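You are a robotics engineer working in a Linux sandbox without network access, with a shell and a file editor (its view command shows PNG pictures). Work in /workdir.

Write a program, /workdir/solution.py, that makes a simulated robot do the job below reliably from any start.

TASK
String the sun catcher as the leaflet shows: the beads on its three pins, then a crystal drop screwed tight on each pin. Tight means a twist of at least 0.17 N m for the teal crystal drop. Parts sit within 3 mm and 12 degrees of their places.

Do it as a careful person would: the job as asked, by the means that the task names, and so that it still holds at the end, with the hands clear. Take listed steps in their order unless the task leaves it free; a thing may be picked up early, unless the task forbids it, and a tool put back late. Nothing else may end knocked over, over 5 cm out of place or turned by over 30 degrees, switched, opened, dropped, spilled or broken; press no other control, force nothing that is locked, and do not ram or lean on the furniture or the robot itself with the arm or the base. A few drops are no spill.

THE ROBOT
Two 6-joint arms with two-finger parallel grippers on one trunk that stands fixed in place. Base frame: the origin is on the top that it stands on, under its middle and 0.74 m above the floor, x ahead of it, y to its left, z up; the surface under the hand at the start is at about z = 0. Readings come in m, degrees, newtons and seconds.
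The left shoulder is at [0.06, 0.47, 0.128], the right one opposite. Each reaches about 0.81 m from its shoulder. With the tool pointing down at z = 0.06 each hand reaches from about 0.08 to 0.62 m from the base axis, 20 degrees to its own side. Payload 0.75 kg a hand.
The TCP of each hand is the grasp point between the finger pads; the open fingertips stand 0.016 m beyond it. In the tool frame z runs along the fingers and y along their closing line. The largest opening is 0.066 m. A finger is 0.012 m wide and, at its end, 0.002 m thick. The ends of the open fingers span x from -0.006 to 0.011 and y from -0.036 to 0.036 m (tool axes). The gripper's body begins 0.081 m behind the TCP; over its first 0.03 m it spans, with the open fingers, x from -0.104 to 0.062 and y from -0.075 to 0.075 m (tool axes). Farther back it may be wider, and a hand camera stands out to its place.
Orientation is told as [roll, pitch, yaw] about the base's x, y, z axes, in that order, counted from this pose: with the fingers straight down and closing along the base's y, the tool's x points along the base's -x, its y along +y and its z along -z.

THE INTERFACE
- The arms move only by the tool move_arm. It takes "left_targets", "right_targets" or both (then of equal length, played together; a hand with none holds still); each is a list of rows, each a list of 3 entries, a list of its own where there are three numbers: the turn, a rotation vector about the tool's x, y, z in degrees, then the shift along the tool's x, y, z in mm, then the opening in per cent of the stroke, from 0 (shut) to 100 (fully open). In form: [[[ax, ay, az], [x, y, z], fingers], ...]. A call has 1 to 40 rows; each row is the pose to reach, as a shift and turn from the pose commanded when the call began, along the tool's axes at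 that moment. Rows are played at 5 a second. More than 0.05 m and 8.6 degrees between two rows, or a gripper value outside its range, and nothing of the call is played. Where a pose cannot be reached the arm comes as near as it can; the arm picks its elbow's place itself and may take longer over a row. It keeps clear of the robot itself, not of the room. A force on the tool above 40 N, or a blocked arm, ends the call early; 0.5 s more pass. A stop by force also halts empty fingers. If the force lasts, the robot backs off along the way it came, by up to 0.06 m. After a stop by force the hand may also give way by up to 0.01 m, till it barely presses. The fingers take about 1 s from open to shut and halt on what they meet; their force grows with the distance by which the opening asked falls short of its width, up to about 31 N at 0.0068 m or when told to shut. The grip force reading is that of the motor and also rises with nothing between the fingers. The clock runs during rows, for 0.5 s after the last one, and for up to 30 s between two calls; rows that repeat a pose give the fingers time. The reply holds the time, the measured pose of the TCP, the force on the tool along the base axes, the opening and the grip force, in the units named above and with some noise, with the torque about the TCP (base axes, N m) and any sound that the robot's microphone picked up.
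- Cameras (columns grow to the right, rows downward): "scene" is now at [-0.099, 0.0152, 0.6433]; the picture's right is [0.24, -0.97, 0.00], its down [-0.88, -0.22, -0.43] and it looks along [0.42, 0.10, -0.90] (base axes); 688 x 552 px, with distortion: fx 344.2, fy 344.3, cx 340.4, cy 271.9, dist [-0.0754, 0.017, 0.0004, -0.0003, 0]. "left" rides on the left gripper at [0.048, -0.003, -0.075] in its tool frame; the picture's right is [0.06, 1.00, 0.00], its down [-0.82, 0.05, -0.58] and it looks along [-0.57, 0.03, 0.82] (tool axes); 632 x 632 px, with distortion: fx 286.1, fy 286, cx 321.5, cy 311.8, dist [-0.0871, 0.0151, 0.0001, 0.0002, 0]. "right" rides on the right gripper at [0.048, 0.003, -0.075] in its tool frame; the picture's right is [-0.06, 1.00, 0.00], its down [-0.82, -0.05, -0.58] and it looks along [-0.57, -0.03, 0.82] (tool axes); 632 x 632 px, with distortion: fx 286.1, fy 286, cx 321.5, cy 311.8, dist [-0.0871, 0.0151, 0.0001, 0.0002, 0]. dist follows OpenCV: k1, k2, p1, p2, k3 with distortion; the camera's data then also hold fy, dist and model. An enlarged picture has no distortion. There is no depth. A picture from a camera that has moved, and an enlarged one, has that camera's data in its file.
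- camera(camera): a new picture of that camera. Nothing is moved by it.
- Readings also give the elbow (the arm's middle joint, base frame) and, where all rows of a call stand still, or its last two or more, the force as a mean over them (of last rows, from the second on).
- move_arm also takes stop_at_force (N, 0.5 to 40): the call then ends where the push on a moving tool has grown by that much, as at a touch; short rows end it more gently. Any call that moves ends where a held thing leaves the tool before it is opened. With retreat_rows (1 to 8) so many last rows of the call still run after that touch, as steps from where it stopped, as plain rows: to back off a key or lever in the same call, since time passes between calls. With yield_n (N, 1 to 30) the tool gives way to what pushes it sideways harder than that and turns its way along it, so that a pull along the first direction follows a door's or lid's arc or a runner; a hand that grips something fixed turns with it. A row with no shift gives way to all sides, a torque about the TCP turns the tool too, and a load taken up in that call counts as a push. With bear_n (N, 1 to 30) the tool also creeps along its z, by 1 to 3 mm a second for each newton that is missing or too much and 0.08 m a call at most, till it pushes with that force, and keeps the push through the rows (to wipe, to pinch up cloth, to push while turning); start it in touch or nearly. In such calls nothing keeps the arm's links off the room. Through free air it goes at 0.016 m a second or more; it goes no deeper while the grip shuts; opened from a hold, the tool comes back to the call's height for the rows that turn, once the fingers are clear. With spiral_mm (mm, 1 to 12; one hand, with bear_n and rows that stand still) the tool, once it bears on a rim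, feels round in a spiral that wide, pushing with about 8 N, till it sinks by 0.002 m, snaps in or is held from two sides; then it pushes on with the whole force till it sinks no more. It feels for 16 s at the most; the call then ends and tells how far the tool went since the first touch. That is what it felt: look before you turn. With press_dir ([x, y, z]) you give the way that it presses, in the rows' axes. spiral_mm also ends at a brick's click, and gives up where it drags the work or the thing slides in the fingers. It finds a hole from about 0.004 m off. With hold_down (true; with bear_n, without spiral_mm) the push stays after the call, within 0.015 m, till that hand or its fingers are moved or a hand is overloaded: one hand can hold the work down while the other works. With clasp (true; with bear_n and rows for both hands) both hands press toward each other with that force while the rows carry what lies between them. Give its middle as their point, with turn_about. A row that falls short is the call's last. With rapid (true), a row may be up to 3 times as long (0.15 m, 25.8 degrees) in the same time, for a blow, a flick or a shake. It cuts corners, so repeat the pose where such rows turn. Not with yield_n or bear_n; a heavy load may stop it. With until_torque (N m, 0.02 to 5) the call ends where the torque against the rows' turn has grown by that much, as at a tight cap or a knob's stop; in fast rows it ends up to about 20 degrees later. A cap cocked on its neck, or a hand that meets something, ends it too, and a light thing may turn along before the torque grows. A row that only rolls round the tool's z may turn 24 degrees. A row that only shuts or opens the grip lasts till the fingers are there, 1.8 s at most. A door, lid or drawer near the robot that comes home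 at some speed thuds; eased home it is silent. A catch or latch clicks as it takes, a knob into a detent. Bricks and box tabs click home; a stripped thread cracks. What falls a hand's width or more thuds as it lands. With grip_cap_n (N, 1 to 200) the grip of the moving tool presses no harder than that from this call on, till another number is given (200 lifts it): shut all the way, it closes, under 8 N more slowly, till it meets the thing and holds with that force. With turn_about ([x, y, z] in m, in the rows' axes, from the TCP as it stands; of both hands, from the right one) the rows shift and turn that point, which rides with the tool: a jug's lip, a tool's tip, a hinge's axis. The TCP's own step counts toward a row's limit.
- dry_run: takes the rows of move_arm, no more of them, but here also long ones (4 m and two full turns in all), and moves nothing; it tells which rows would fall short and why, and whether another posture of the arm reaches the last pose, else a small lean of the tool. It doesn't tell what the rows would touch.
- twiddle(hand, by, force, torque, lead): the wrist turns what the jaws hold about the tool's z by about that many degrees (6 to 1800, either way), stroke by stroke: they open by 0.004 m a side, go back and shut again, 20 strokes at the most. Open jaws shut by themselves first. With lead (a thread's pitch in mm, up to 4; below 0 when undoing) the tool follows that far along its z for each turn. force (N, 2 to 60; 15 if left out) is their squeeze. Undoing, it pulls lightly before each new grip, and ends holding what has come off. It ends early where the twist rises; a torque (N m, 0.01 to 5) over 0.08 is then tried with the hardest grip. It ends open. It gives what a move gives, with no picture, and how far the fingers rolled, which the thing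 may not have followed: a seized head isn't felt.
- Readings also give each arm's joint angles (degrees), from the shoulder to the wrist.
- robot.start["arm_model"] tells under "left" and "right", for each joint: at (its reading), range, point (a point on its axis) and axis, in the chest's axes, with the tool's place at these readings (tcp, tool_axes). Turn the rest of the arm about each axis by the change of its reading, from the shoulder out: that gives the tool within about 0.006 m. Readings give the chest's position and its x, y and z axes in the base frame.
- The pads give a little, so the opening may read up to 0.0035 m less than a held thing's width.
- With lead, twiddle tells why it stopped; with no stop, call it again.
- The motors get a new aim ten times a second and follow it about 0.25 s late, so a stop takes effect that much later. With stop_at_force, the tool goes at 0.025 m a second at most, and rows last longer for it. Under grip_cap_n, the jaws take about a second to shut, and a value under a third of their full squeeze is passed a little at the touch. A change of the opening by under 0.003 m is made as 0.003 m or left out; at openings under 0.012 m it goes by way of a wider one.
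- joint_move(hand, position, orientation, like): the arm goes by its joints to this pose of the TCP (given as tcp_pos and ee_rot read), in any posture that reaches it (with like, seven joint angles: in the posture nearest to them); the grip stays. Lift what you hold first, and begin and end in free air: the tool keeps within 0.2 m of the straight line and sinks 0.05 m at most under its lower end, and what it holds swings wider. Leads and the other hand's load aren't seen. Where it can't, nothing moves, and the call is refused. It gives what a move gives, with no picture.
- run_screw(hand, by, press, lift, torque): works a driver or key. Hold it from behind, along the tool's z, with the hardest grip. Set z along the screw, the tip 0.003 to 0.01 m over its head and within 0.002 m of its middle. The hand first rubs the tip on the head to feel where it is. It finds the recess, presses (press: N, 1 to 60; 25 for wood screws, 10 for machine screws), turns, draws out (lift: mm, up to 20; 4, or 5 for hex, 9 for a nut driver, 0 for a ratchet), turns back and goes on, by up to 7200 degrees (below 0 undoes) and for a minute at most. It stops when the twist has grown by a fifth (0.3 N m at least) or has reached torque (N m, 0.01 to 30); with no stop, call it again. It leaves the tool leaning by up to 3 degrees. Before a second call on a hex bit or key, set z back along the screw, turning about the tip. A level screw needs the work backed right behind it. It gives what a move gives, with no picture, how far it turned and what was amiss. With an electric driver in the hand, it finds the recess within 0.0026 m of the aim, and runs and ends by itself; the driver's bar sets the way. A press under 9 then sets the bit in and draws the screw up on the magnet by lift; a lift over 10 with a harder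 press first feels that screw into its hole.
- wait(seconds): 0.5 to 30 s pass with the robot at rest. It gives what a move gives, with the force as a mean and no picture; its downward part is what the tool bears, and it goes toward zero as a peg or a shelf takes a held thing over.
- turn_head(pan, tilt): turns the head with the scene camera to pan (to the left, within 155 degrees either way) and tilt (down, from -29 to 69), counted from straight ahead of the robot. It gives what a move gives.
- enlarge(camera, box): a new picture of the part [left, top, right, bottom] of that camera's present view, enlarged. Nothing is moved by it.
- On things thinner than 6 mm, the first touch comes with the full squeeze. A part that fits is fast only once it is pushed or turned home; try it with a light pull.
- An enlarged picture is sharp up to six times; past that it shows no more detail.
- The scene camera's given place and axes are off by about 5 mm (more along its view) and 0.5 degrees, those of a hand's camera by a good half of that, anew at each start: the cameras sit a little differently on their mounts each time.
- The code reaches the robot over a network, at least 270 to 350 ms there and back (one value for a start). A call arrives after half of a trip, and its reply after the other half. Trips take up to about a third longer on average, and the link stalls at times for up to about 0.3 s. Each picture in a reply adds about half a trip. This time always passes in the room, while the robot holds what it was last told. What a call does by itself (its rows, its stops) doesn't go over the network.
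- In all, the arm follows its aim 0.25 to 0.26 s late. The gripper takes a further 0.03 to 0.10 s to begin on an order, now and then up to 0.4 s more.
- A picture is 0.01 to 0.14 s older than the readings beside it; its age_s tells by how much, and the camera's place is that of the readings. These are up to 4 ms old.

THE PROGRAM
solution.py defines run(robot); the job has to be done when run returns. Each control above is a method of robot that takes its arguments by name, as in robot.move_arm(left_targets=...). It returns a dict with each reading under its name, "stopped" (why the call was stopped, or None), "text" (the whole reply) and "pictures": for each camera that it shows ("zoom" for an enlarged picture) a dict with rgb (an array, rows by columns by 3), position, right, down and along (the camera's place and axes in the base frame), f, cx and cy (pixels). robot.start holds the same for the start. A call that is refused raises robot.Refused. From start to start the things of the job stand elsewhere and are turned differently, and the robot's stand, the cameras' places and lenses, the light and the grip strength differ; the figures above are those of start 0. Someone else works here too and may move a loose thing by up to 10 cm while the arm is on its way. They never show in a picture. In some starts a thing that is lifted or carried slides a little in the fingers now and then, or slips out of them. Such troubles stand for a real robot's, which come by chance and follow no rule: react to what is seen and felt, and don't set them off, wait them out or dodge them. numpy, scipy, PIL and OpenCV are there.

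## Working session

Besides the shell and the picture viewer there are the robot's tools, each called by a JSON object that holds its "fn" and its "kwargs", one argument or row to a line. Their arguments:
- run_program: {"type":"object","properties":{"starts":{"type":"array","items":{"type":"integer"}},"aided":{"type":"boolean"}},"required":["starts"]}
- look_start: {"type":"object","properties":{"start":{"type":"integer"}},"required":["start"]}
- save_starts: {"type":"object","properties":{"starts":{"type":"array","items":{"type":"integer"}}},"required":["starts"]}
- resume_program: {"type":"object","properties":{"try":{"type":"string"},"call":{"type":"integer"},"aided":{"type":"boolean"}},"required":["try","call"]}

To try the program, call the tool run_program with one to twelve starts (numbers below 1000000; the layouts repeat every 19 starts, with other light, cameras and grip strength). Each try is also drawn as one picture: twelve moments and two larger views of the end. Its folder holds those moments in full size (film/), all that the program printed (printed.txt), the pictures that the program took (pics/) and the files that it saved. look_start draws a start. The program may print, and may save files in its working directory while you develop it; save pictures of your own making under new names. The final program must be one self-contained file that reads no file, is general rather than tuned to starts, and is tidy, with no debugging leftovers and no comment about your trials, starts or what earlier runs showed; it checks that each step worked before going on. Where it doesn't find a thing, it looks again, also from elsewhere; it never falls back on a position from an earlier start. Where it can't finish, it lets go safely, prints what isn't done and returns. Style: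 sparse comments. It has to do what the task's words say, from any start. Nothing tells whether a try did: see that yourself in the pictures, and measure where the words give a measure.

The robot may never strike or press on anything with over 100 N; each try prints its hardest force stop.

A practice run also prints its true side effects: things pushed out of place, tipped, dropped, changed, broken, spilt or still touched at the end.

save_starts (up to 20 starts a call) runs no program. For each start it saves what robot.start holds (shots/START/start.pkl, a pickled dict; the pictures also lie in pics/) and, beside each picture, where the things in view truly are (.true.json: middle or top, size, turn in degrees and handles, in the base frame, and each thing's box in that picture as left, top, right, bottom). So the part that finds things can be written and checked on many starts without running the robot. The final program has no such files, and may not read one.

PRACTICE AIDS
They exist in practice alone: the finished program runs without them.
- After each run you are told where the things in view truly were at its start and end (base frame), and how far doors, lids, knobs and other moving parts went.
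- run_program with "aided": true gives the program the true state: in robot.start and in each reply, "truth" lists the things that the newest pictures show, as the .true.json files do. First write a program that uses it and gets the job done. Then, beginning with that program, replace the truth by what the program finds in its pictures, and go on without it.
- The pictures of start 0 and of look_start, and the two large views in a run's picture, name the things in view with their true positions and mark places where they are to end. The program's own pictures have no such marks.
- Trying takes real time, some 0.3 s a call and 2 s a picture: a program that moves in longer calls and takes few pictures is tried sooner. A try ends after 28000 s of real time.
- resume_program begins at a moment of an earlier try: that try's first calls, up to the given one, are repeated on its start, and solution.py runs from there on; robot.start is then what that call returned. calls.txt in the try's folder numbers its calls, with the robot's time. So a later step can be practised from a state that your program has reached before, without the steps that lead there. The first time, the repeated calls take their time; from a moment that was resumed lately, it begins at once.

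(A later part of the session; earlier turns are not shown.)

```bash
cd /workdir && ls && ls dev src && wc -l src/*.py && cat dev/build.sh
```

```text
__pycache__
dev
pics
runs
shots
solution.py
src
start0
view
dev:
ba9.pkl
base0.py
beads0.py
build.sh
cal0.py
cam.py
col0.py
debug.py
ed.py
exp1.py
exp2.py
exp3.py
exp4.py
exp5.py
exp6.py
exp7.py
exp8.py
fake.py
finger0.py
finger1.py
fits.py
hand0.py
kin0.py
lag0.py
lag1.py
lib.py
logs.py
mont.py
obs9.pkl
p.sh
sfm0.py
shape0.py
shape1.py
shape2.py
shape3.py
shape4.py
shape5.py
shape6.py
src_013
src_017
stand0.py
stand1.py
stand_par.pkl
t2.py
t_arm.py
t_drop.py
t_dry.py
t_dry2.py
t_dry3.py
t_dry4.py
t_dry5.py
t_dry6.py
t_dry7.py
t_feas.py
t_feas2.py
t_fing.py
t_fing2.py
t_flat.py
t_g.py
t_head.py
t_jar.py
t_moved.py
t_plate.py
t_way.py
t_white.py
t_white2.py
t_white3.py
top0.py
y_left.pkl
y_right.pkl

src:
a_geom.py
b_fit.py
c_shapes.py
d_arm.py
e_plan.py
f_room.py
g_sight.py
h_job.py
i_job.py
  102 src/a_geom.py
  235 src/b_fit.py
   56 src/c_shapes.py
  259 src/d_arm.py
  125 src/e_plan.py
  167 src/f_room.py
  146 src/g_sight.py
  231 src/h_job.py
  488 src/i_job.py
 1809 total
#!/bin/bash
# build.sh [experiment.py] : debug build;  build.sh final : clean build
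cd /workdir
if [ "$1" = final ]; then cat src/*.py | grep -v '#D$' > solution.py; else (cat src/*.py; [ -n "$1" ] && cat "$1"; cat dev/debug.py) > solution.py; fi
python3 -m py_compile solution.py; wc -l solution.py
```

```bash
cd /workdir && cat src/a_geom.py src/b_fit.py src/c_shapes.py
```

```text
"""Strings the sun catcher. Lengths are in mm, angles in radians unless named otherwise."""
import re
from contextlib import suppress
from functools import partial
from itertools import cycle, product

import cv2
import numpy as np
from scipy.linalg import block_diag
from scipy.optimize import least_squares
from scipy.spatial import ConvexHull
from scipy.spatial.transform import Rotation

DEG = np.pi / 180
UP = np.array([0.0, 0.0, 1.0])
DOWNWARD = np.diag([-1.0, 1.0, -1.0])


# ---------------------------------------------------------------- geometry

def turn(vector):
    return Rotation.from_rotvec(vector).as_matrix()


def turn_of(matrix):
    return Rotation.from_matrix(matrix).as_rotvec()


def frame(rotation=None, origin=(0, 0, 0)):
    rotation = np.eye(3) if rotation is None else rotation
    pose = np.zeros(np.broadcast_shapes(np.shape(rotation)[:-2], np.shape(origin)[:-1]) + (4, 4))
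    pose[..., :3, :3], pose[..., :3, 3], pose[..., 3, 3] = rotation, origin, 1
    return pose


def inverse(pose):
    return np.linalg.inv(pose)


def carry(pose, points):
    points = np.asarray(points, float)
    if points.ndim == 1:
        return pose[..., :3, :3] @ points + pose[..., :3, 3]
    return points @ np.swapaxes(pose[..., :3, :3], -1, -2) + pose[..., None, :3, 3]


def shifted(pose, shift):
    return frame(pose[..., :3, :3], pose[..., :3, 3] + shift)


def backed(pose, height):
    """A tool's pose raised by height, and drawn back the way it leans."""
    return shifted(pose, height * (UP - pose[..., :3, 2] * [1, 1, 0]))


def nudged(pose, step):
    return frame(turn(step[..., 3:]) @ pose[..., :3, :3], pose[..., :3, 3] + step[..., :3])


def gap(pose, other):
    """The step that nudges other to pose."""
    rotation = pose[..., :3, :3] @ np.swapaxes(other[..., :3, :3], -1, -2)
    return np.concatenate([pose[..., :3, 3] - other[..., :3, 3], turn_of(rotation)], -1)


def length(vector):
    return np.linalg.norm(vector, axis=-1)


def unit(vector):
    return vector / np.linalg.norm(vector, axis=-1, keepdims=True)


def angle(a, b):
    return np.arctan2(np.linalg.norm(np.cross(a, b)), np.dot(a, b))


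def swing(a, b):
    """The least rotation that takes direction a to direction b."""
    axis = np.cross(a, b)
    if np.linalg.norm(axis) < 1e-9:
        axis = np.cross(a, [0.3, 0.5, 0.8])
    return turn(unit(axis) * angle(a, b))


def squared(matrix):
    u, _, v = np.linalg.svd(np.asarray(matrix, float))
    return u @ v


def pointing_down(yaw, lean=0.0, cant=0.0):
    """Tool orientation; a positive lean tips the hand's camera side toward the table."""
    angles = np.stack(np.broadcast_arrays(yaw, cant, -np.asarray(lean)), -1)
    return Rotation.from_euler("ZXY", angles).as_matrix() @ DOWNWARD


def spread(along, across, axis):
    """A covariance with one deviation along the axis and another across it."""
    part = np.outer(axis, axis) / np.dot(axis, axis)
    return along ** 2 * part + across ** 2 * (np.eye(3) - part)


# ---------------------------------------------------------------- fitting shapes to pictures

OUTLINE, CREASE, RIM = range(3)


class View:
    """A picture and its lens. Points are given in the camera's frame."""

    def __init__(self, picture):
        self.rgb = np.asarray(picture["rgb"])
        self.focal = np.array([picture["f"], picture.get("fy", picture["f"])], float)
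        self.centre = np.array([picture["cx"], picture["cy"]], float)
        self.dist = np.array(picture.get("dist", np.zeros(5)), float)
        axes = np.array([picture["right"], picture["down"], picture["along"]]).T
        self.told = frame(squared(axes), 1000 * np.array(picture["position"]))
        self.size = np.array(self.rgb.shape[1::-1])
        self._tones = None

    def _bend(self, flat):
        k1, k2, p1, p2, k3 = self.dist
        x, y = flat[..., 0], flat[..., 1]
        r = x * x + y * y
        gain = 1 + r * (k1 + r * (k2 + r * k3))
        return np.stack([x * gain + 2 * p1 * x * y + p2 * (r + 2 * x * x),
                         y * gain + p1 * (r + 2 * y * y) + 2 * p2 * x * y], -1)

    def project(self, points):
        points = np.asarray(points, float)
        flat = points[..., :2] / np.maximum(points[..., 2:], 1e-3)
        return self._bend(np.clip(flat, -3, 3)) * self.focal + self.centre

    def rays(self, pixels):
        bent = (np.asarray(pixels, float) - self.centre) / self.focal
        flat = bent.copy()
        for _ in range(12):
            flat += bent - self._bend(flat)
        return np.concatenate([flat, np.ones_like(flat[..., :1])], -1)

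    def shows(self, pixels, margin=0):
        return np.all((pixels >= margin) & (pixels <= self.size - 1 - margin), -1)

    def tones(self):
        if self._tones is None:
            logs = cv2.GaussianBlur(np.log(self.rgb.astype(np.float32) + 25), (0, 0), 0.9)
            light = logs.mean(2, keepdims=True)
            self._tones = np.concatenate([light, 1.3 * (logs - light)], 2)
        return self._tones


def sample(image, pixels):
    pixels = np.asarray(pixels, np.float32)
    return cv2.remap(image, pixels[..., 0], pixels[..., 1], cv2.INTER_LINEAR,
                     borderMode=cv2.BORDER_REPLICATE)


class Solid:
    """A convex body. Edges sharper than crease show as lines, the others only in outline."""

    def __init__(self, points, crease=np.pi):
        self.points = np.asarray(points, float)
        hull = ConvexHull(self.points)
        self.planes = np.unique(hull.equations.round(6), axis=0)
        face, corner = np.nonzero(hull.neighbors > np.arange(len(hull.simplices))[:, None])
        ends = np.stack([hull.simplices[face, (corner + k) % 3] for k in (1, 2)], 1)
        normals = np.stack([hull.equations[face, :3], hull.equations[hull.neighbors[face, corner], :3]], 1)
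        bend = np.arccos(np.clip((normals[:, 0] * normals[:, 1]).sum(1), -1, 1))
        real = bend > 0.01
        self.ends, self.normals, self.sharp = self.points[ends[real]], normals[real], bend[real] > crease
        self.rim = np.zeros(len(self.ends), bool)

    def bored(self, radius, height, sides, sharp):
        """Adds the rim of a hole in the face at this height."""
        corners = ring(radius, height, sides)
        ends = np.stack([corners, np.roll(corners, -1, 0)], 1)
        face = np.tile(np.sign(height) * UP, (sides, 1))
        wall = face if sharp else 0.15 * face - unit(ends.mean(1) * [1, 1, 0])
        self.ends = np.concatenate([self.ends, ends])
        self.normals = np.concatenate([self.normals, np.stack([face, wall], 1)])
        self.sharp = np.r_[self.sharp, np.full(sides, sharp)]
        self.rim = np.r_[self.rim, np.ones(sides, bool)]
        return self

    def edges(self, eye):
        facing = (self.normals * (eye - self.ends.mean(1))[:, None]).sum(2) > 0
        outline = facing[:, 0] != facing[:, 1]
        seen = (outline | self.sharp & facing.any(1)) & (facing[:, 0] | ~self.rim)
        return self.ends[seen], np.where(self.rim, RIM, np.where(outline, OUTLINE, CREASE))[seen]

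    def hides(self, eye, points, margin=0.0):
        """Which points lie behind or in this body, seen from eye."""
        normals = self.planes[:, :3]
        room = margin - self.planes[:, 3] - normals @ eye
        rate = (points - eye) @ normals.T
        reach = room / np.where(np.abs(rate) < 1e-9, 1e-9, rate)
        enter = np.where(rate < 0, reach, 0).max(1)
        return enter < np.minimum(np.where(rate >= 0, reach, np.inf).min(1), 1)


def ring(radius, height, sides, phase=0.0):
    a = phase + np.arange(sides) * 2 * np.pi / sides
    return np.stack([radius * np.cos(a), radius * np.sin(a), np.full(sides, float(height))], 1)


def lathe(profile, sides):
    return np.concatenate([ring(r, z, sides) for r, z in profile])


def block(low, high, bevel=0.0):
    low, high = np.array(low, float), np.array(high, float)
    signs = np.array([[x, y, z] for x in (-1, 1) for y in (-1, 1) for z in (-1, 1)])
    core = (low + high) / 2 + signs * ((high - low) / 2 - bevel)
    if not bevel:
        return core
    ways = np.vstack([np.eye(3), (1 - np.eye(3)) / np.sqrt(2)])
    return np.concatenate([core + bevel * signs * way for way in ways])


def edge_points(view, solids, pose, spacing, covers=(), keep=None):
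    """Points along the visible edges (in the shape's frame), their pixels, normals and role."""
    eye = inverse(pose)[:3, 3]
    found = []
    for solid in solids:
        ends, role = solid.edges(eye)
        pixels = view.project(carry(pose, ends))
        spans = length(pixels[:, 1] - pixels[:, 0])
        total = np.cumsum(spans)
        at = np.arange(spacing / 2, total[-1], max(spacing, total[-1] / 1500))
        edge = np.searchsorted(total, at)
        along = ends[edge, 1] - ends[edge, 0]
        points = ends[edge, 1] - along * ((total[edge] - at) / spans[edge])[:, None]
        free = np.ones(len(points), bool)
        for other in solids:
            if other is not solid:
                free &= ~other.hides(eye, points + 0.4 * unit(eye - points), 0.05)
        found.append((points[free], unit(along[free]), role[edge][free]))
    points, along, role = (np.concatenate(part) for part in zip(*found))
    seen = carry(pose, points)
    pixels = view.project(seen)
    free = view.shows(pixels, 4) & (seen[:, 2] > 5)
    for solid, place, margin in covers:
        back = inverse(place)
        free &= ~solid.hides(back[:3, 3], carry(back, seen), margin)
    if keep is not None:
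        free &= keep(seen)
    way = unit(view.project(carry(pose, points[free] + 0.01 * along[free])) - pixels[free])
    return points[free], pixels[free], way[:, ::-1] * [1, -1], role[free]


def edge_strength(view, pixels, normals, reach):
    """How much of a sharp edge lies at each whole step along the normals."""
    steps = np.arange(-reach - 5, reach + 6)
    line = pixels[:, None] + normals[:, None] * steps[:, None]
    side = normals[:, None, ::-1] * [1, -1]
    tones = sum(sample(view.tones(), line + k * side) for k in (-2, -1, 0, 1, 2)) / 5
    slope = (tones[:, 2:] - tones[:, :-2]) / 2
    strength = np.linalg.norm(slope, axis=2)
    return np.maximum(strength[:, 4:-4] - np.minimum(strength[:, :-8], strength[:, 8:]), 0)


def pixel_rates(view, pose, points, normals):
    """How far each edge point moves along its normal for each part of a nudge."""
    arms = points @ pose[:3, :3].T
    seen = arms + pose[:3, 3]
    base = view.project(seen)
    rate = np.stack([((view.project(seen + 0.01 * e) - base) * normals).sum(1) for e in np.eye(3)], 1) / 0.01
    return np.hstack([rate, np.cross(arms, rate)])


def saturated(strength):
    return strength ** 2 / (strength ** 2 + 0.012 ** 2)


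def slide(view, solids, pose, reach, depth=0.0, **hidden):
    """The best of the poses within reach pixels and a share depth of the distance, and its score."""
    points, pixels, normals, _ = edge_points(view, solids, pose, 6, **hidden)
    if len(points) < 12:
        return pose, 0.0
    rates = pixel_rates(view, pose, points, normals)[:, :3]
    origin = pose[:3, 3]
    stride = max(1.5, reach / 12)
    swell = np.abs(rates @ origin).max() * depth
    far = int(1.5 * reach + swell + 3)
    table = cv2.GaussianBlur(saturated(edge_strength(view, pixels, normals, far)), (0, 0), 0.6 * stride, sigmaY=0.01)
    across = np.linspace(-reach, reach, 2 * int(reach / stride) + 1) * origin[2] / view.focal[0]
    deeper = np.linspace(-depth, depth, 2 * int(swell / stride) + 1) if swell >= stride else [0.0]
    u, v, d = (g.ravel() for g in np.meshgrid(across, across, deeper))
    steps = np.c_[u, v, 0 * u] + d[:, None] * origin
    index = np.clip(np.rint(steps @ rates.T).astype(int) + far, 0, 2 * far)
    score = table[np.arange(len(points)), index].mean(1)
    return shifted(pose, steps[score.argmax()]), float(score.max())


class Fit:
    """Pulls a shape's pose onto the edges of a picture, held to prior by the weights."""

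    def __init__(self, view, solids, pose, weights, prior=None, windows=(5, 3, 2, 1.5), **hidden):
        prior = pose if prior is None else prior
        self.pose, self.information = pose, weights
        self.share = self.rim_share = self.count = self.merit = 0
        for window in windows:
            points, pixels, normals, role = edge_points(view, solids, self.pose, 4, **hidden)
            if len(points) < 20:
                return
            reach = int(2.5 * window) + 2
            strength = edge_strength(view, pixels, normals, reach)
            offsets = np.arange(-reach, reach + 1)
            peak = np.zeros_like(strength)
            inner = strength[:, 1:-1]
            peak[:, 1:-1] = saturated(inner) * (inner >= strength[:, :-2]) * (inner > strength[:, 2:])
            rates = pixel_rates(view, self.pose, points, normals)
            away, step, rows = gap(self.pose, prior), np.zeros(6), np.arange(len(points))
            for _ in range(4):
                moved = rates @ step
                best = (peak * np.exp(-0.5 * ((offsets - moved[:, None]) / window) ** 2)).argmax(1)
                best = np.clip(best, 1, 2 * reach - 1)
                a, b, c = (strength[rows, best + k] for k in (-1, 0, 1))
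                target = offsets[best] + np.clip(0.5 * (a - c) / np.minimum(a - 2 * b + c, -1e-9), -0.5, 0.5)
                trust = peak[rows, best] / (1 + ((target - moved) / (0.5 * window)) ** 2)
                self.information = rates.T @ (rates * trust[:, None]) / 2 + weights
                step = np.linalg.solve(self.information, rates.T @ (trust * target) / 2 - weights @ away)
            self.pose = nudged(self.pose, step)
        misfit = target - rates @ step
        good = (np.abs(misfit) < 1.2) & (peak[rows, best] > 0.25)
        self.count = int(good.sum())
        self.share = good[role == OUTLINE].sum() / max((role == OUTLINE).sum(), 20)
        self.rim_share = good[role == RIM].sum() / max((role == RIM).sum(), 5)
        close = peak[rows, best] * np.exp(-0.5 * misfit ** 2)
        self.merit = sum(worth * close[role == part].sum() / max((role == part).sum(), least)
                         for part, worth, least in ((OUTLINE, 1, 20), (CREASE, 0.5, 40), (RIM, 0.4, 5)))
        self.edges = points, pixels + normals * target[:, None], normals, good, misfit  #D

    def doubt(self):
        return 4 * np.linalg.inv(self.information)



# ---------------------------------------------------------------- the kit

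class Kind:
    """A kind of part. Its frame lies in its middle, with z along the hole."""

    def __init__(self, name, solids, facets=0):
        self.name, self.solids, self.facets = name, solids, facets
        self.points = np.concatenate([solid.points for solid in solids])
        self.half = -self.points[:, 2].min()
        self.width = 2 * length(self.points[:, :2]).max()
        self.bulk = length(self.points).max()

    def resting(self, rotation):
        """The height of its middle when it lies on the table like this."""
        return -(self.points @ rotation[2]).min()


def bead(name, profile, mouth, facets=0):
    both = [(r, -z) for r, z in profile if z > 0] + profile
    solid = Solid(lathe(both, facets or 36), 0.2 if facets else 0.75)
    for sign in (1, -1):
        solid.bored(mouth[0], sign * mouth[1], facets or 24, bool(facets))
    return Kind(name, [solid], facets)


def arc(radius, half):
    return [(radius * np.cos(a), radius * np.sin(a)) for a in np.linspace(0, np.arcsin(half / radius), 7)]


GOLD = bead("gold", [(8, 3.8), (7.3, 4.5), (6, 5)], (2.36, 4.3))
RED = bead("red", arc(10.42, 8.5), (2.3, 8))
WHITE = bead("white", arc(9.5, 7.5), (2.32, 6.8))
ORANGE = bead("orange", [(12, 4.5), (7, 9.5)], (3.1, 9.5), 12)
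BLUE = bead("blue", [(8.42, 0), (7.66, 7.8), (6, 10)], (2.17, 9.2))
GREEN = bead("green", [(9, 4.5), (6, 7.5)], (3.1, 7.5), 12)
DROP = Kind("teal", [Solid(lathe([(7.2, -18.5), (7.7, -18), (7.7, -10.3), (7.2, -9.8)], 32)),
                     Solid(lathe([(6.4, -9.8), (10, -4.6), (10, 4.35), (5.5, 13.3), (0.8, 18.3)], 8), 0.15)], 8)
KINDS = {kind.name: kind for kind in (GOLD, RED, WHITE, ORANGE, BLUE, GREEN, DROP)}

BAR_TOP = 45.9
TIPS = np.array([[0, 0, 163.3], [0, 55, 112.2], [0, -55, 112.2]])
STRINGS = ([GOLD, RED, WHITE, ORANGE, WHITE, BLUE, GREEN], [GOLD, BLUE, WHITE, GREEN], [GOLD, BLUE, WHITE, GREEN])
STAND = [Solid(block([-34.7, -79.7, 1.6], [34.7, 79.7, 14], 1.3)),
         Solid(block([-3.9, -69.7, 38.5], [3.9, 69.7, BAR_TOP], 0.4))]
STAND += [Solid(lathe([(1.4, BAR_TOP - 0.3), (1.4, z - 1), (0.9, z)], 16) + [x, y, 0]) for x, y, z in TIPS]
CLAMPS = [Solid(block([-16, y - 17.7, 13], [16, y + 17.7, 41])) for y in (-45, 45)]

FINGERTIP = np.array([3.0, 0, 16])
FINGER = np.array([[-2.05, -0.1, 16], [8.05, -0.1, 16], [-2.05, 1.9, 16], [8.05, 1.9, 16],
                   [-25.5, 6.4, -48], [29.7, 6.4, -48], [-25.5, 23.9, -48], [24, 22, -48],
                   [-24, 9, -66], [24, 9, -66], [-24, 26, -66], [24, 26, -66]])
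FINGER_PLANES = Solid(FINGER).planes
HAND_BOXES = np.array([[[-27, -75, -100], [27, 75, -66]], [[26, -12, -92], [62, 12, -68]],
                       [[-106, -23, -132], [-58, 23, -88]], [[-60, -25, -150], [24, 25, -98]],
                       [[-42, -42, -235], [42, 42, -140]]], float)
```

```bash
cd /workdir && cat src/d_arm.py src/e_plan.py
```

```text
# ---------------------------------------------------------------- the arms

class Trouble(Exception):
    """A step did not work out."""


class Bump(Trouble):
    """The arm met something."""


class Arm:
    """One arm with its camera. Joint angles are the motors' readings; tool() is the true pose."""

    STROKE = 66.0
    DOUBT = np.r_[np.array([1, 1, 1, 4, 4, 5]) * DEG, np.full(4, 0.7 * DEG), np.full(3, 3.0), np.full(3, 0.4 * DEG)]
    CHOICES = np.array([[(n >> j) & 1 for j in range(6)] for n in range(1, 64)], bool)

    def __init__(self, robot, side):
        self.robot, self.side = robot, side
        self.sign = 1 if side == "left" else -1
        model, chest = robot.start["arm_model"][side], 1000 * np.array(robot.start["chest position"])
        real = np.ptp(model["range"], axis=1) > 0
        self.home = np.array(model["at"])[real] * DEG
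        self.limits = (np.array(model["range"])[real] + [4, -4]) * DEG
        self.limits[2, 0] = 27 * DEG
        self.axes = unit(np.array(model["axis"])[real])
        self.pivots = 1000 * np.array(model["point"])[real] + chest
        self.shoulder = self.pivots[1]
        self.screws = np.zeros((6, 4, 4))
        self.screws[:, :3, :3] = np.cross(np.eye(3), self.axes[:, None])
        self.screws[:, :3, 3] = np.cross(self.pivots, self.axes)
        self.tcp = frame(squared(np.array(model["tool_axes"]).T), 1000 * np.array(model["tcp"]) + chest)
        self.lens = View(robot.start["pictures"][side])
        self.told_mount = frame((inverse(self.tcp) @ self.lens.told)[:3, :3], [47.55, -2.85 * self.sign, -75.17])
        self.picture_offset = gap(self.lens.told, self.tcp @ self.told_mount)[:3]
        # Joint offsets, joint give under load, and the camera's seat.
        self.errors = np.zeros(16)
        # For each joint: how far its command rests from it, and the half width of its friction band.
        self.drag = np.array([[0, 0.35], [0, 0.5], [0, 0.5], [0, 0.3], [0, 0.22], [0, 0.42]]) * DEG
        self.drag_doubt = np.tile(np.diag([0.6, 0.15]) ** 2, (6, 1, 1)) * DEG ** 2
        self.joints, self.aim, self.opening = self.home, self.home, self.STROKE
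        # What the hand holds, its pose, and which way was up when it lay, in the tool's frame.
        self.kind, self.held, self.rested = None, None, -UP
        self.note(robot.start)

    def chain(self, joints):
        """The tool's pose, its rates by joint, and the joints' places, for exact joint angles."""
        joints = np.asarray(joints)
        pose = np.broadcast_to(np.eye(4), joints.shape[:-1] + (4, 4))
        axes, pivots = [], []
        for j, screw in enumerate(self.screws):
            axes.append(pose[..., :3, :3] @ self.axes[j])
            pivots.append(carry(pose, self.pivots[j]))
            a = (joints[..., j] - self.home[j])[..., None, None]
            pose = pose @ (np.eye(4) + np.sin(a) * screw + (1 - np.cos(a)) * screw @ screw)
        pose, axes, pivots = pose @ self.tcp, np.stack(axes, -2), np.stack(pivots, -2)
        rates = np.concatenate([np.cross(axes, pose[..., None, :3, 3] - pivots), axes], -1)
        return pose, np.swapaxes(rates, -1, -2), pivots

    def links(self, joints, errors=None):
        errors = self.errors if errors is None else errors
        true = joints + errors[:6]
        true[..., 1:5] += errors[6:10] * self.chain(joints)[1][..., 2, 1:5] / 400
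        return self.chain(true)

    def tool(self, joints=None):
        return self.links(self.joints if joints is None else joints)[0]

    def mount(self, errors=None):
        return nudged(self.told_mount, (self.errors if errors is None else errors)[10:])

    def camera(self, joints, errors=None):
        return self.links(joints, errors)[0] @ self.mount(errors)

    def converge(self, poses, joints, model):
        for _ in range(30):
            reached, rates, _ = model(joints)
            scale = np.array([1, 1, 1, 200, 200, 200])
            miss, rates = gap(poses, reached) * scale, rates * scale[:, None]
            if np.abs(miss).max() < 1e-3:
                break
            across = np.swapaxes(rates, -1, -2)
            step = np.linalg.solve(across @ rates + 4 * np.eye(6), across @ miss[..., None])[..., 0]
            joints = joints + step / np.maximum(1, np.abs(step).max(-1, keepdims=True) / 0.5)
        return joints, length(miss) < 0.1

    def solve(self, poses, seed=None):
        """Joint angles that truly give these poses, and whether they are in reach."""
        if seed is None:
            wrist = carry(poses, [0, 0, -200]) - self.shoulder
            seed = np.broadcast_to([0, 0, 1.4, 0, 1.4, 0], wrist.shape[:-1] + (6,)).copy()
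            seed[..., 0] = np.arctan2(wrist[..., 1], wrist[..., 0]) * self.axes[0, 2]
            plain, rates, _ = self.chain(seed)
            seed[..., 5] = (gap(poses, plain)[..., 3:] * rates[..., 3:, 5]).sum(-1)
        joints, found = self.converge(poses, seed, self.links)
        joints = (joints + np.pi) % (2 * np.pi) - np.pi
        inside = ((joints > self.limits[:, 0]) & (joints < self.limits[:, 1])).all(-1)
        return joints, found & inside & (joints[..., 4] > 12 * DEG)

    def note(self, reply):
        rotation = Rotation.from_euler("xyz", reply[self.side + "_ee_rot"], degrees=True).as_matrix()
        pose = frame(rotation @ DOWNWARD, 1000 * np.array(reply[self.side + "_tcp_pos"]))
        seed = np.delete(reply[self.side + "_joint angles"], 2) * DEG
        self.joints = self.converge(pose, seed, self.chain)[0]
        self.width = 1000 * reply[self.side + "_width"]
        self.force = np.array(reply[self.side + "_ft_force"])
        self.twist = reply[self.side + "_moment"][2]
        self.time, self.text = reply["time_s"], reply["text"]  #D

    def look(self, centre=None, radius=None):
        """A picture of the hand's camera, enlarged round a ball in its frame if one is given."""
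        view = take_picture(self.robot, self.side, self.lens, centre, radius)
        pose = shifted(view.told, -self.picture_offset) @ inverse(self.told_mount)
        self.joints = view.joints = self.converge(pose, self.joints, self.chain)[0]
        return view

    def rows(self, aims, opening):
        steps = gap(self.chain(aims)[0], self.chain(aims[:1])[0])
        steps = steps.reshape(-1, 2, 3) @ self.chain(aims[0])[0][:3, :3]
        for before, spin in zip(steps[:, 1], steps[1:, 1]):
            if length(spin - before) > np.pi:
                spin -= 2 * np.pi * unit(spin)
        return [[(spin / DEG).tolist(), shift.tolist(), 100 * opening / self.STROKE] for shift, spin in steps[1:]]

    def reaches(self, path, opening, skipped=0):
        """Whether the robot itself allows these postures in turn, the first few skipped."""
        some = path[np.unique(np.linspace(0, len(path) - 1, 36).round().astype(int))] + self.drag[:, 0]
        rows = self.rows(np.vstack([self.aim, some]), opening)
        try:
            text = self.robot.dry_run(**{self.side + "_targets": rows})["text"]
        except self.robot.Refused:
            return True
        if "fall short" not in text:
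            return True
        log("dry", text[:130])  #D
        listed = re.findall(r"\d+", text.split("fall short")[1].split("(")[0])
        return bool(listed) and len(listed) < 6 and int(listed[-1]) <= skipped

    def admits(self, postures, opening):
        """Whether the robot allows these postures, also with the elbow folded a little more."""
        lead = np.linspace(self.joints, postures[0], 4)[1:-1]
        return self.reaches(np.vstack([lead, postures, np.add(postures, np.eye(6)[2] * DEG)]), opening, len(lead))

    def send(self, rows, aim, **options):
        reply = self.robot.move_arm(**{self.side + "_targets": rows}, **options)
        self.aim = aim
        self.note(reply)
        if reply["stopped"] or "short" in reply["text"] or "out of reach" in reply["text"]:
            self.aim = self.joints + self.drag[:, 0]
            self.drag_doubt[:, 0, 0] += (0.5 * DEG) ** 2
            why = reply["stopped"] or "out of reach"
            raise (Bump if "force" in why else Trouble)(f"the {self.side} arm was stopped: {why}")

    def command(self, aims, retreat=True):
        """Aims the motors at these joint angles in turn; after a bump it goes a little way back."""
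        aims = np.vstack([self.aim, aims])
        poses = self.chain(aims)[0]
        steps = gap(poses[1:], poses[:-1])
        parts = np.maximum(length(steps[:, :3]) / 45, length(steps[:, 3:]) / (8.2 * DEG)).astype(int) + 1
        aims = np.vstack([aims[0]] + [np.linspace(a, b, n + 1)[1:] for a, b, n in zip(aims, aims[1:], parts)])
        for first in range(0, len(aims) - 1, 40):
            some = aims[first:first + 41]
            try:
                self.send(self.rows(some, self.opening), some[-1])
            except Bump:
                if retreat:
                    reached = first + length(some - self.aim).argmin()
                    self.command(aims[:max(reached, 1)][:-4:-1], False)
                raise

    def roll(self, by, **options):
        """Turns the wrist alone, clockwise as seen from behind, and returns the torque that it then bears."""
        count = int(abs(by) / (23 * DEG)) + 1
        turns = by / DEG * np.minimum(np.arange(1, count + 3) / count, 1)
        rows = [[[0, 0, spin], [0, 0, 0], 100 * self.opening / self.STROKE] for spin in turns.tolist()]
        self.send(rows, self.aim - by * np.eye(6)[5], **options)
        return self.twist

    def play(self, path, free=True):
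        """Goes through these joint angles, each led by its friction. In free air it learns that friction."""
        path, before = np.atleast_2d(path), self.joints
        steps = np.diff(np.vstack([before, path]), axis=0)
        way = np.clip(steps / (0.03 * DEG), -1, 1)
        aims = path + self.drag[:, 0] + way * self.drag[:, 1]
        self.command(np.vstack([aims, aims[-1], path[-1] + self.drag[:, 0]]))
        far = length((path[-1] - before) * [0.5, 1, 1, 0.5, 0.5, 0.1])
        self.drag_doubt += np.diag([0.012 * far + 0.03 * DEG, 0.003 * far + 0.005 * DEG]) ** 2
        if free:
            effect = np.stack([np.ones(6), way[-1]], 1)
            noise = 0.08 * DEG + 0.04 * np.minimum(np.abs(steps[-1]), 3 * DEG)
            shared = (self.drag_doubt @ effect[..., None])[..., 0]
            gain = shared / ((shared * effect).sum(1) + noise ** 2)[:, None]
            self.drag += gain * np.clip(path[-1] - self.joints, -1.5 * DEG, 1.5 * DEG)[:, None]
            self.drag[:, 1] = np.clip(self.drag[:, 1], 0.05 * DEG, 1.5 * DEG)
            self.drag_doubt -= gain[..., None] * shared[:, None]

    def line(self, start, goal, stride, sweep=7 * DEG):
        """Joint angles along a straight way between two postures; None if it leaves the reach."""
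        ends = self.tool(np.array([start, goal]))[:, :3, 3]
        turning = np.abs(goal - start).max()
        count = int(max(length(ends[1] - ends[0]) / stride, turning / sweep)) + 1
        share = np.linspace(0, 1, count + 1)[1:, None]
        seeds = start + share * (goal - start)
        path, found = self.solve(frame(self.tool(seeds)[:, :3, :3], ends[0] + share * (ends[1] - ends[0])), seeds)
        return path if found.all() else None

    def go(self, pose, stride=15, free=True):
        goal, found = self.solve(pose, self.joints)
        path = self.line(self.joints, goal, stride) if found else None
        if path is None:
            raise Trouble(f"a pose is out of the {self.side} arm's reach")
        self.play(path, free)

    def settle(self, pose, point, sideways, height, tries=7):
        """Brings a point of the tool to where pose puts it, by the joints that add the least scatter."""
        weights = 1 / np.array([sideways, sideways, height, 2.5 * DEG, 2.5 * DEG, 5 * DEG])
        spot = frame(None, point)
        for attempt in range(tries + 1):
            tool, rates, _ = self.links(self.joints)
            miss = gap(pose @ spot, tool @ spot) * weights
            if length(miss[:2]) < 1 and abs(miss[2]) < 1 and length(miss[3:]) < 1:
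                return True
            if attempt == tries:
                return False
            rates[:3] += np.cross(rates[3:].T, tool[:3, :3] @ point).T
            rates = rates * weights[:, None] * self.CHOICES[:, None]
            steps = np.linalg.pinv(rates) @ miss
            left = miss - (rates @ steps[..., None])[..., 0]
            cost = (left ** 2).sum(1) + (rates ** 2).sum((1, 2)) * (0.1 * DEG) ** 2 + 0.01 * self.CHOICES.sum(1)
            self.play(self.joints + steps[cost.argmin()])

    def lift(self, height):
        self.go(shifted(self.tool(), height * UP))

    def dip(self, depth):
        """Sinks by the shoulder alone, so that friction holds the other joints still."""
        lever = self.links(self.joints)[1][2, 1]
        self.play(self.joints - np.outer(np.linspace(0, depth / lever, 5)[1:], np.eye(6)[1]), free=False)

    def holds(self):
        return self.kind is not None and self.width > self.kind.width - 7

    def load(self):
        return None if self.kind is None else np.r_[self.held[:3, 3], self.kind.bulk]

    def grip(self, opening):
        self.opening = float(np.clip(opening, 0, self.STROKE))
        self.command([self.aim] * 2)


def take_picture(robot, camera, lens, centre=None, radius=None):
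    if centre is None:
        return View(robot.camera(camera=camera)["pictures"][camera])
    corners = lens.project(centre + radius * unit(block([-1, -1, -1], [1, 1, 1]) * [1, 1, 0.3]))
    size = np.clip(1.35 * np.ptp(corners, axis=0).max() / lens.size[1], 1 / 6, 1) * lens.size
    low = np.clip(corners.mean(0) - size / 2, 0, lens.size - size)
    box = [int(n) for n in np.r_[low, low + size]]
    return View(robot.enlarge(camera=camera, box=box)["pictures"]["zoom"])

# ---------------------------------------------------------------- finding things on the table

# Name: hue (degrees), the hue's leeway, least saturation, greatest saturation, lightness range.
COLOURS = {"red": (8, 24, 0.4, 9, -2, 0.3), "orange": (-58, 16, 0.62, 9, -1.2, 0.3),
           "gold": (-77, 13, 0.22, 0.95, -1.2, 0.6), "green": (-153, 16, 0.55, 9, -2, 0.2),
           "teal": (172, 16, 0.18, 0.8, -0.5, 0.5), "blue": (120, 16, 0.4, 9, -2, 0.3),
           "purple": (72, 25, 0.35, 9, -2, 0.3), "white": (0, 180, 0, 0.12, 0.11, 2),
           "black": (0, 180, 0, 0.25, -4, -0.7), "plate": (-163, 35, 0.11, 0.55, -1.6, -0.14)}


class Flat:
    """A picture laid flat on the table, with colours relative to the bare top."""

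    CELL, CORNER, SHAPE, HEIGHT = 1.25, np.array([-90.0, -700.0]), (620, 1080), 8.0

    def __init__(self, view, camera):
        self.eye = camera[:3, 3]
        seen = carry(inverse(camera), self.place(np.stack(np.indices(self.SHAPE), -1)))
        pixels = view.project(seen)
        self.shown = view.shows(pixels) & (seen[..., 2] > 0.5 * length(seen))
        rgb = cv2.GaussianBlur(sample(view.rgb, pixels), (0, 0), 0.8)
        grey = self.shown & (rgb.min(2) > 75) & (rgb.min(2) > 0.7 * rgb.max(2))
        usual = np.median(rgb[grey], axis=0) if grey.any() else np.full(3, 150)
        top = cv2.medianBlur(np.where(grey[..., None], rgb, usual).astype(np.uint8), 61)
        self.brightness = np.log(rgb.mean(2, dtype=np.float32) + 8)
        self.edginess = cv2.dilate(np.hypot(*np.gradient(self.brightness)) / self.CELL, np.ones((4, 4)))
        logs = np.log((rgb + np.float32(8)) / (top + np.float32(8)))
        self.light = logs.mean(2)
        self.colour = (logs[..., 0] - logs[..., 1]) + 1j * (logs[..., 2] - logs[..., 1])

    def place(self, cells):
        flat = self.CORNER + self.CELL * np.asarray(cells)
        return np.concatenate([flat, np.full_like(flat[..., :1], self.HEIGHT)], -1)

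    def covered(self, place, screens, margin=0):
        return any(screen.hides(self.eye, place[None], margin)[0] for screen in screens)

    def patches(self, name, closing=4):
        hue, leeway, pale, rich, dark, bright = COLOURS[name]
        strength = np.abs(self.colour)
        mask = (self.shown & (strength >= pale) & (strength < rich) & (self.light > dark) & (self.light < bright)
                & ((self.colour * np.exp(-1j * hue * DEG)).real >= strength * np.cos(leeway * DEG)))
        mask = cv2.morphologyEx(mask.astype(np.uint8), cv2.MORPH_OPEN, np.ones((closing // 4,) * 2))
        mask = cv2.morphologyEx(mask, cv2.MORPH_CLOSE, np.ones((closing, closing)))
        for outline in cv2.findContours(mask, cv2.RETR_EXTERNAL, cv2.CHAIN_APPROX_SIMPLE)[0]:
            hull = cv2.convexHull(outline)[:, 0, ::-1]
            yield np.ascontiguousarray(hull), cv2.contourArea(outline) * self.CELL ** 2

    def edged(self, hull):
        """Whether a patch has an edge all round, which a patch of sunlight lacks."""
        rim = cv2.polylines(np.zeros(self.SHAPE, np.uint8), [hull[:, ::-1].copy()], True, 1)
        return np.percentile(self.edginess[rim > 0], 15) > 0.025

    def spots(self, screens):
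        """The small things in view as (colour, place), leaving out what the screens cover."""
        found = []
        for name in ("teal", "red", "orange", "green", "blue", "purple", "gold", "white", "black"):
            for hull, area in self.patches(name):
                if area < 35:
                    continue
                moments = cv2.moments(hull)
                place = self.place([moments["m10"] / moments["m00"], moments["m01"] / moments["m00"]])
                stretch = length(self.eye - place) / self.eye[2]
                narrow, wide = np.sort(cv2.minAreaRect(hull)[1]) * self.CELL
                if not (moments["m00"] * self.CELL ** 2 > 75 * stretch and 8 < narrow < 32 and wide < 38 * stretch):
                    continue
                if any(length(place - other) < (27 if (kind, name) == ("teal", "gold") else 14) for kind, other in found):
                    continue
                if not self.covered(place, screens) and (name != "white" or self.edged(hull)):
                    found.append((name, place))
        return found

    def jars(self, screens):
        """Where coloured things stand that are too broad to be parts."""
        mask = (self.shown & (np.abs(self.colour) > 0.22) & (self.light > -1)).astype(np.uint8)
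        mask = cv2.morphologyEx(mask, cv2.MORPH_CLOSE, np.ones((9, 9)))
        mask = cv2.morphologyEx(mask, cv2.MORPH_OPEN, cv2.getStructuringElement(cv2.MORPH_ELLIPSE, (23, 23)))
        found = []
        for outline in cv2.findContours(mask, cv2.RETR_EXTERNAL, cv2.CHAIN_APPROX_NONE)[0]:
            places = self.place(outline[:, 0, ::-1])
            front = places[length(places - self.eye).argmin()]
            if cv2.contourArea(outline) < 6000 and not self.covered(places.mean(0), screens):
                found.append(front + 35 * unit((front - self.eye) * [1, 1, 0]))
        return found

    def plates(self):
        """Poses of the dark green slabs that could be the stand's plate, the nearest to the eye first."""
        found = []
        for hull, area in self.patches("plate", 13):
            centre, size, spin = cv2.minAreaRect(hull)
            narrow, wide = np.sort(size) * self.CELL
            if area > 2500 and 130 < wide < 210 and 50 < narrow < 115:
                yaw = (spin + (90 if size[0] > size[1] else 0) + 90) % 180 - 90
                found.append(frame(turn(UP * yaw * DEG), self.place(centre) * [1, 1, 0]))
        return sorted(found, key=lambda pose: length(pose[:3, 3] - self.eye))

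    def sheets(self, beyond):
        """The two ends of the foot of each standing leaflet: a long, straight step from top to paper."""
        feet = []
        cells = np.stack(np.indices((self.SHAPE[0] // 2, self.SHAPE[1] // 2)), -1) * 2.0
        evidence = []
        for slope in np.linspace(-0.36, 0.36, 49):
            sheared = cells + slope * (cells[..., 1:] - self.SHAPE[1] / 2) * [1, 0]
            bright = sample(self.brightness, sheared[..., ::-1])
            shown = sample(self.shown.astype(np.float32), sheared[..., ::-1]) > 0.9
            paper, top = np.roll(bright, -1, 0), np.maximum(np.roll(bright, 1, 0), np.roll(bright, 5, 0))
            good = shown & (self.place(sheared)[..., 0] > beyond) & (sheared[..., 0] < self.SHAPE[0] - 4)
            good &= np.minimum(paper, top) > np.median(bright[shown]) - 0.7
            evidence.append((sheared, np.where(good, np.clip(3 * (paper - top) - 0.17, -0.17, 0.1), -0.05)))
        for _ in range(2):
            best = (4.0, None)
            for sheared, step in evidence:
                total = np.cumsum(step, 1)
                gain = total - np.minimum.accumulate(total, 1)
                row, last = np.unravel_index(gain.argmax(), gain.shape)
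                if gain[row, last] > best[0]:
                    best = gain[row, last], sheared[row, [total[row, :last].argmin(), last]]
            if best[1] is None:
                break
            ends = self.place(best[1])
            feet.append(ends + (ends - self.eye) * self.HEIGHT / (self.eye[2] - self.HEIGHT))
            for _, step in evidence:
                step[:, max(int(best[1][0, 1] / 2) - 10, 0):int(best[1][1, 1] / 2) + 10] = -1
        return feet
```

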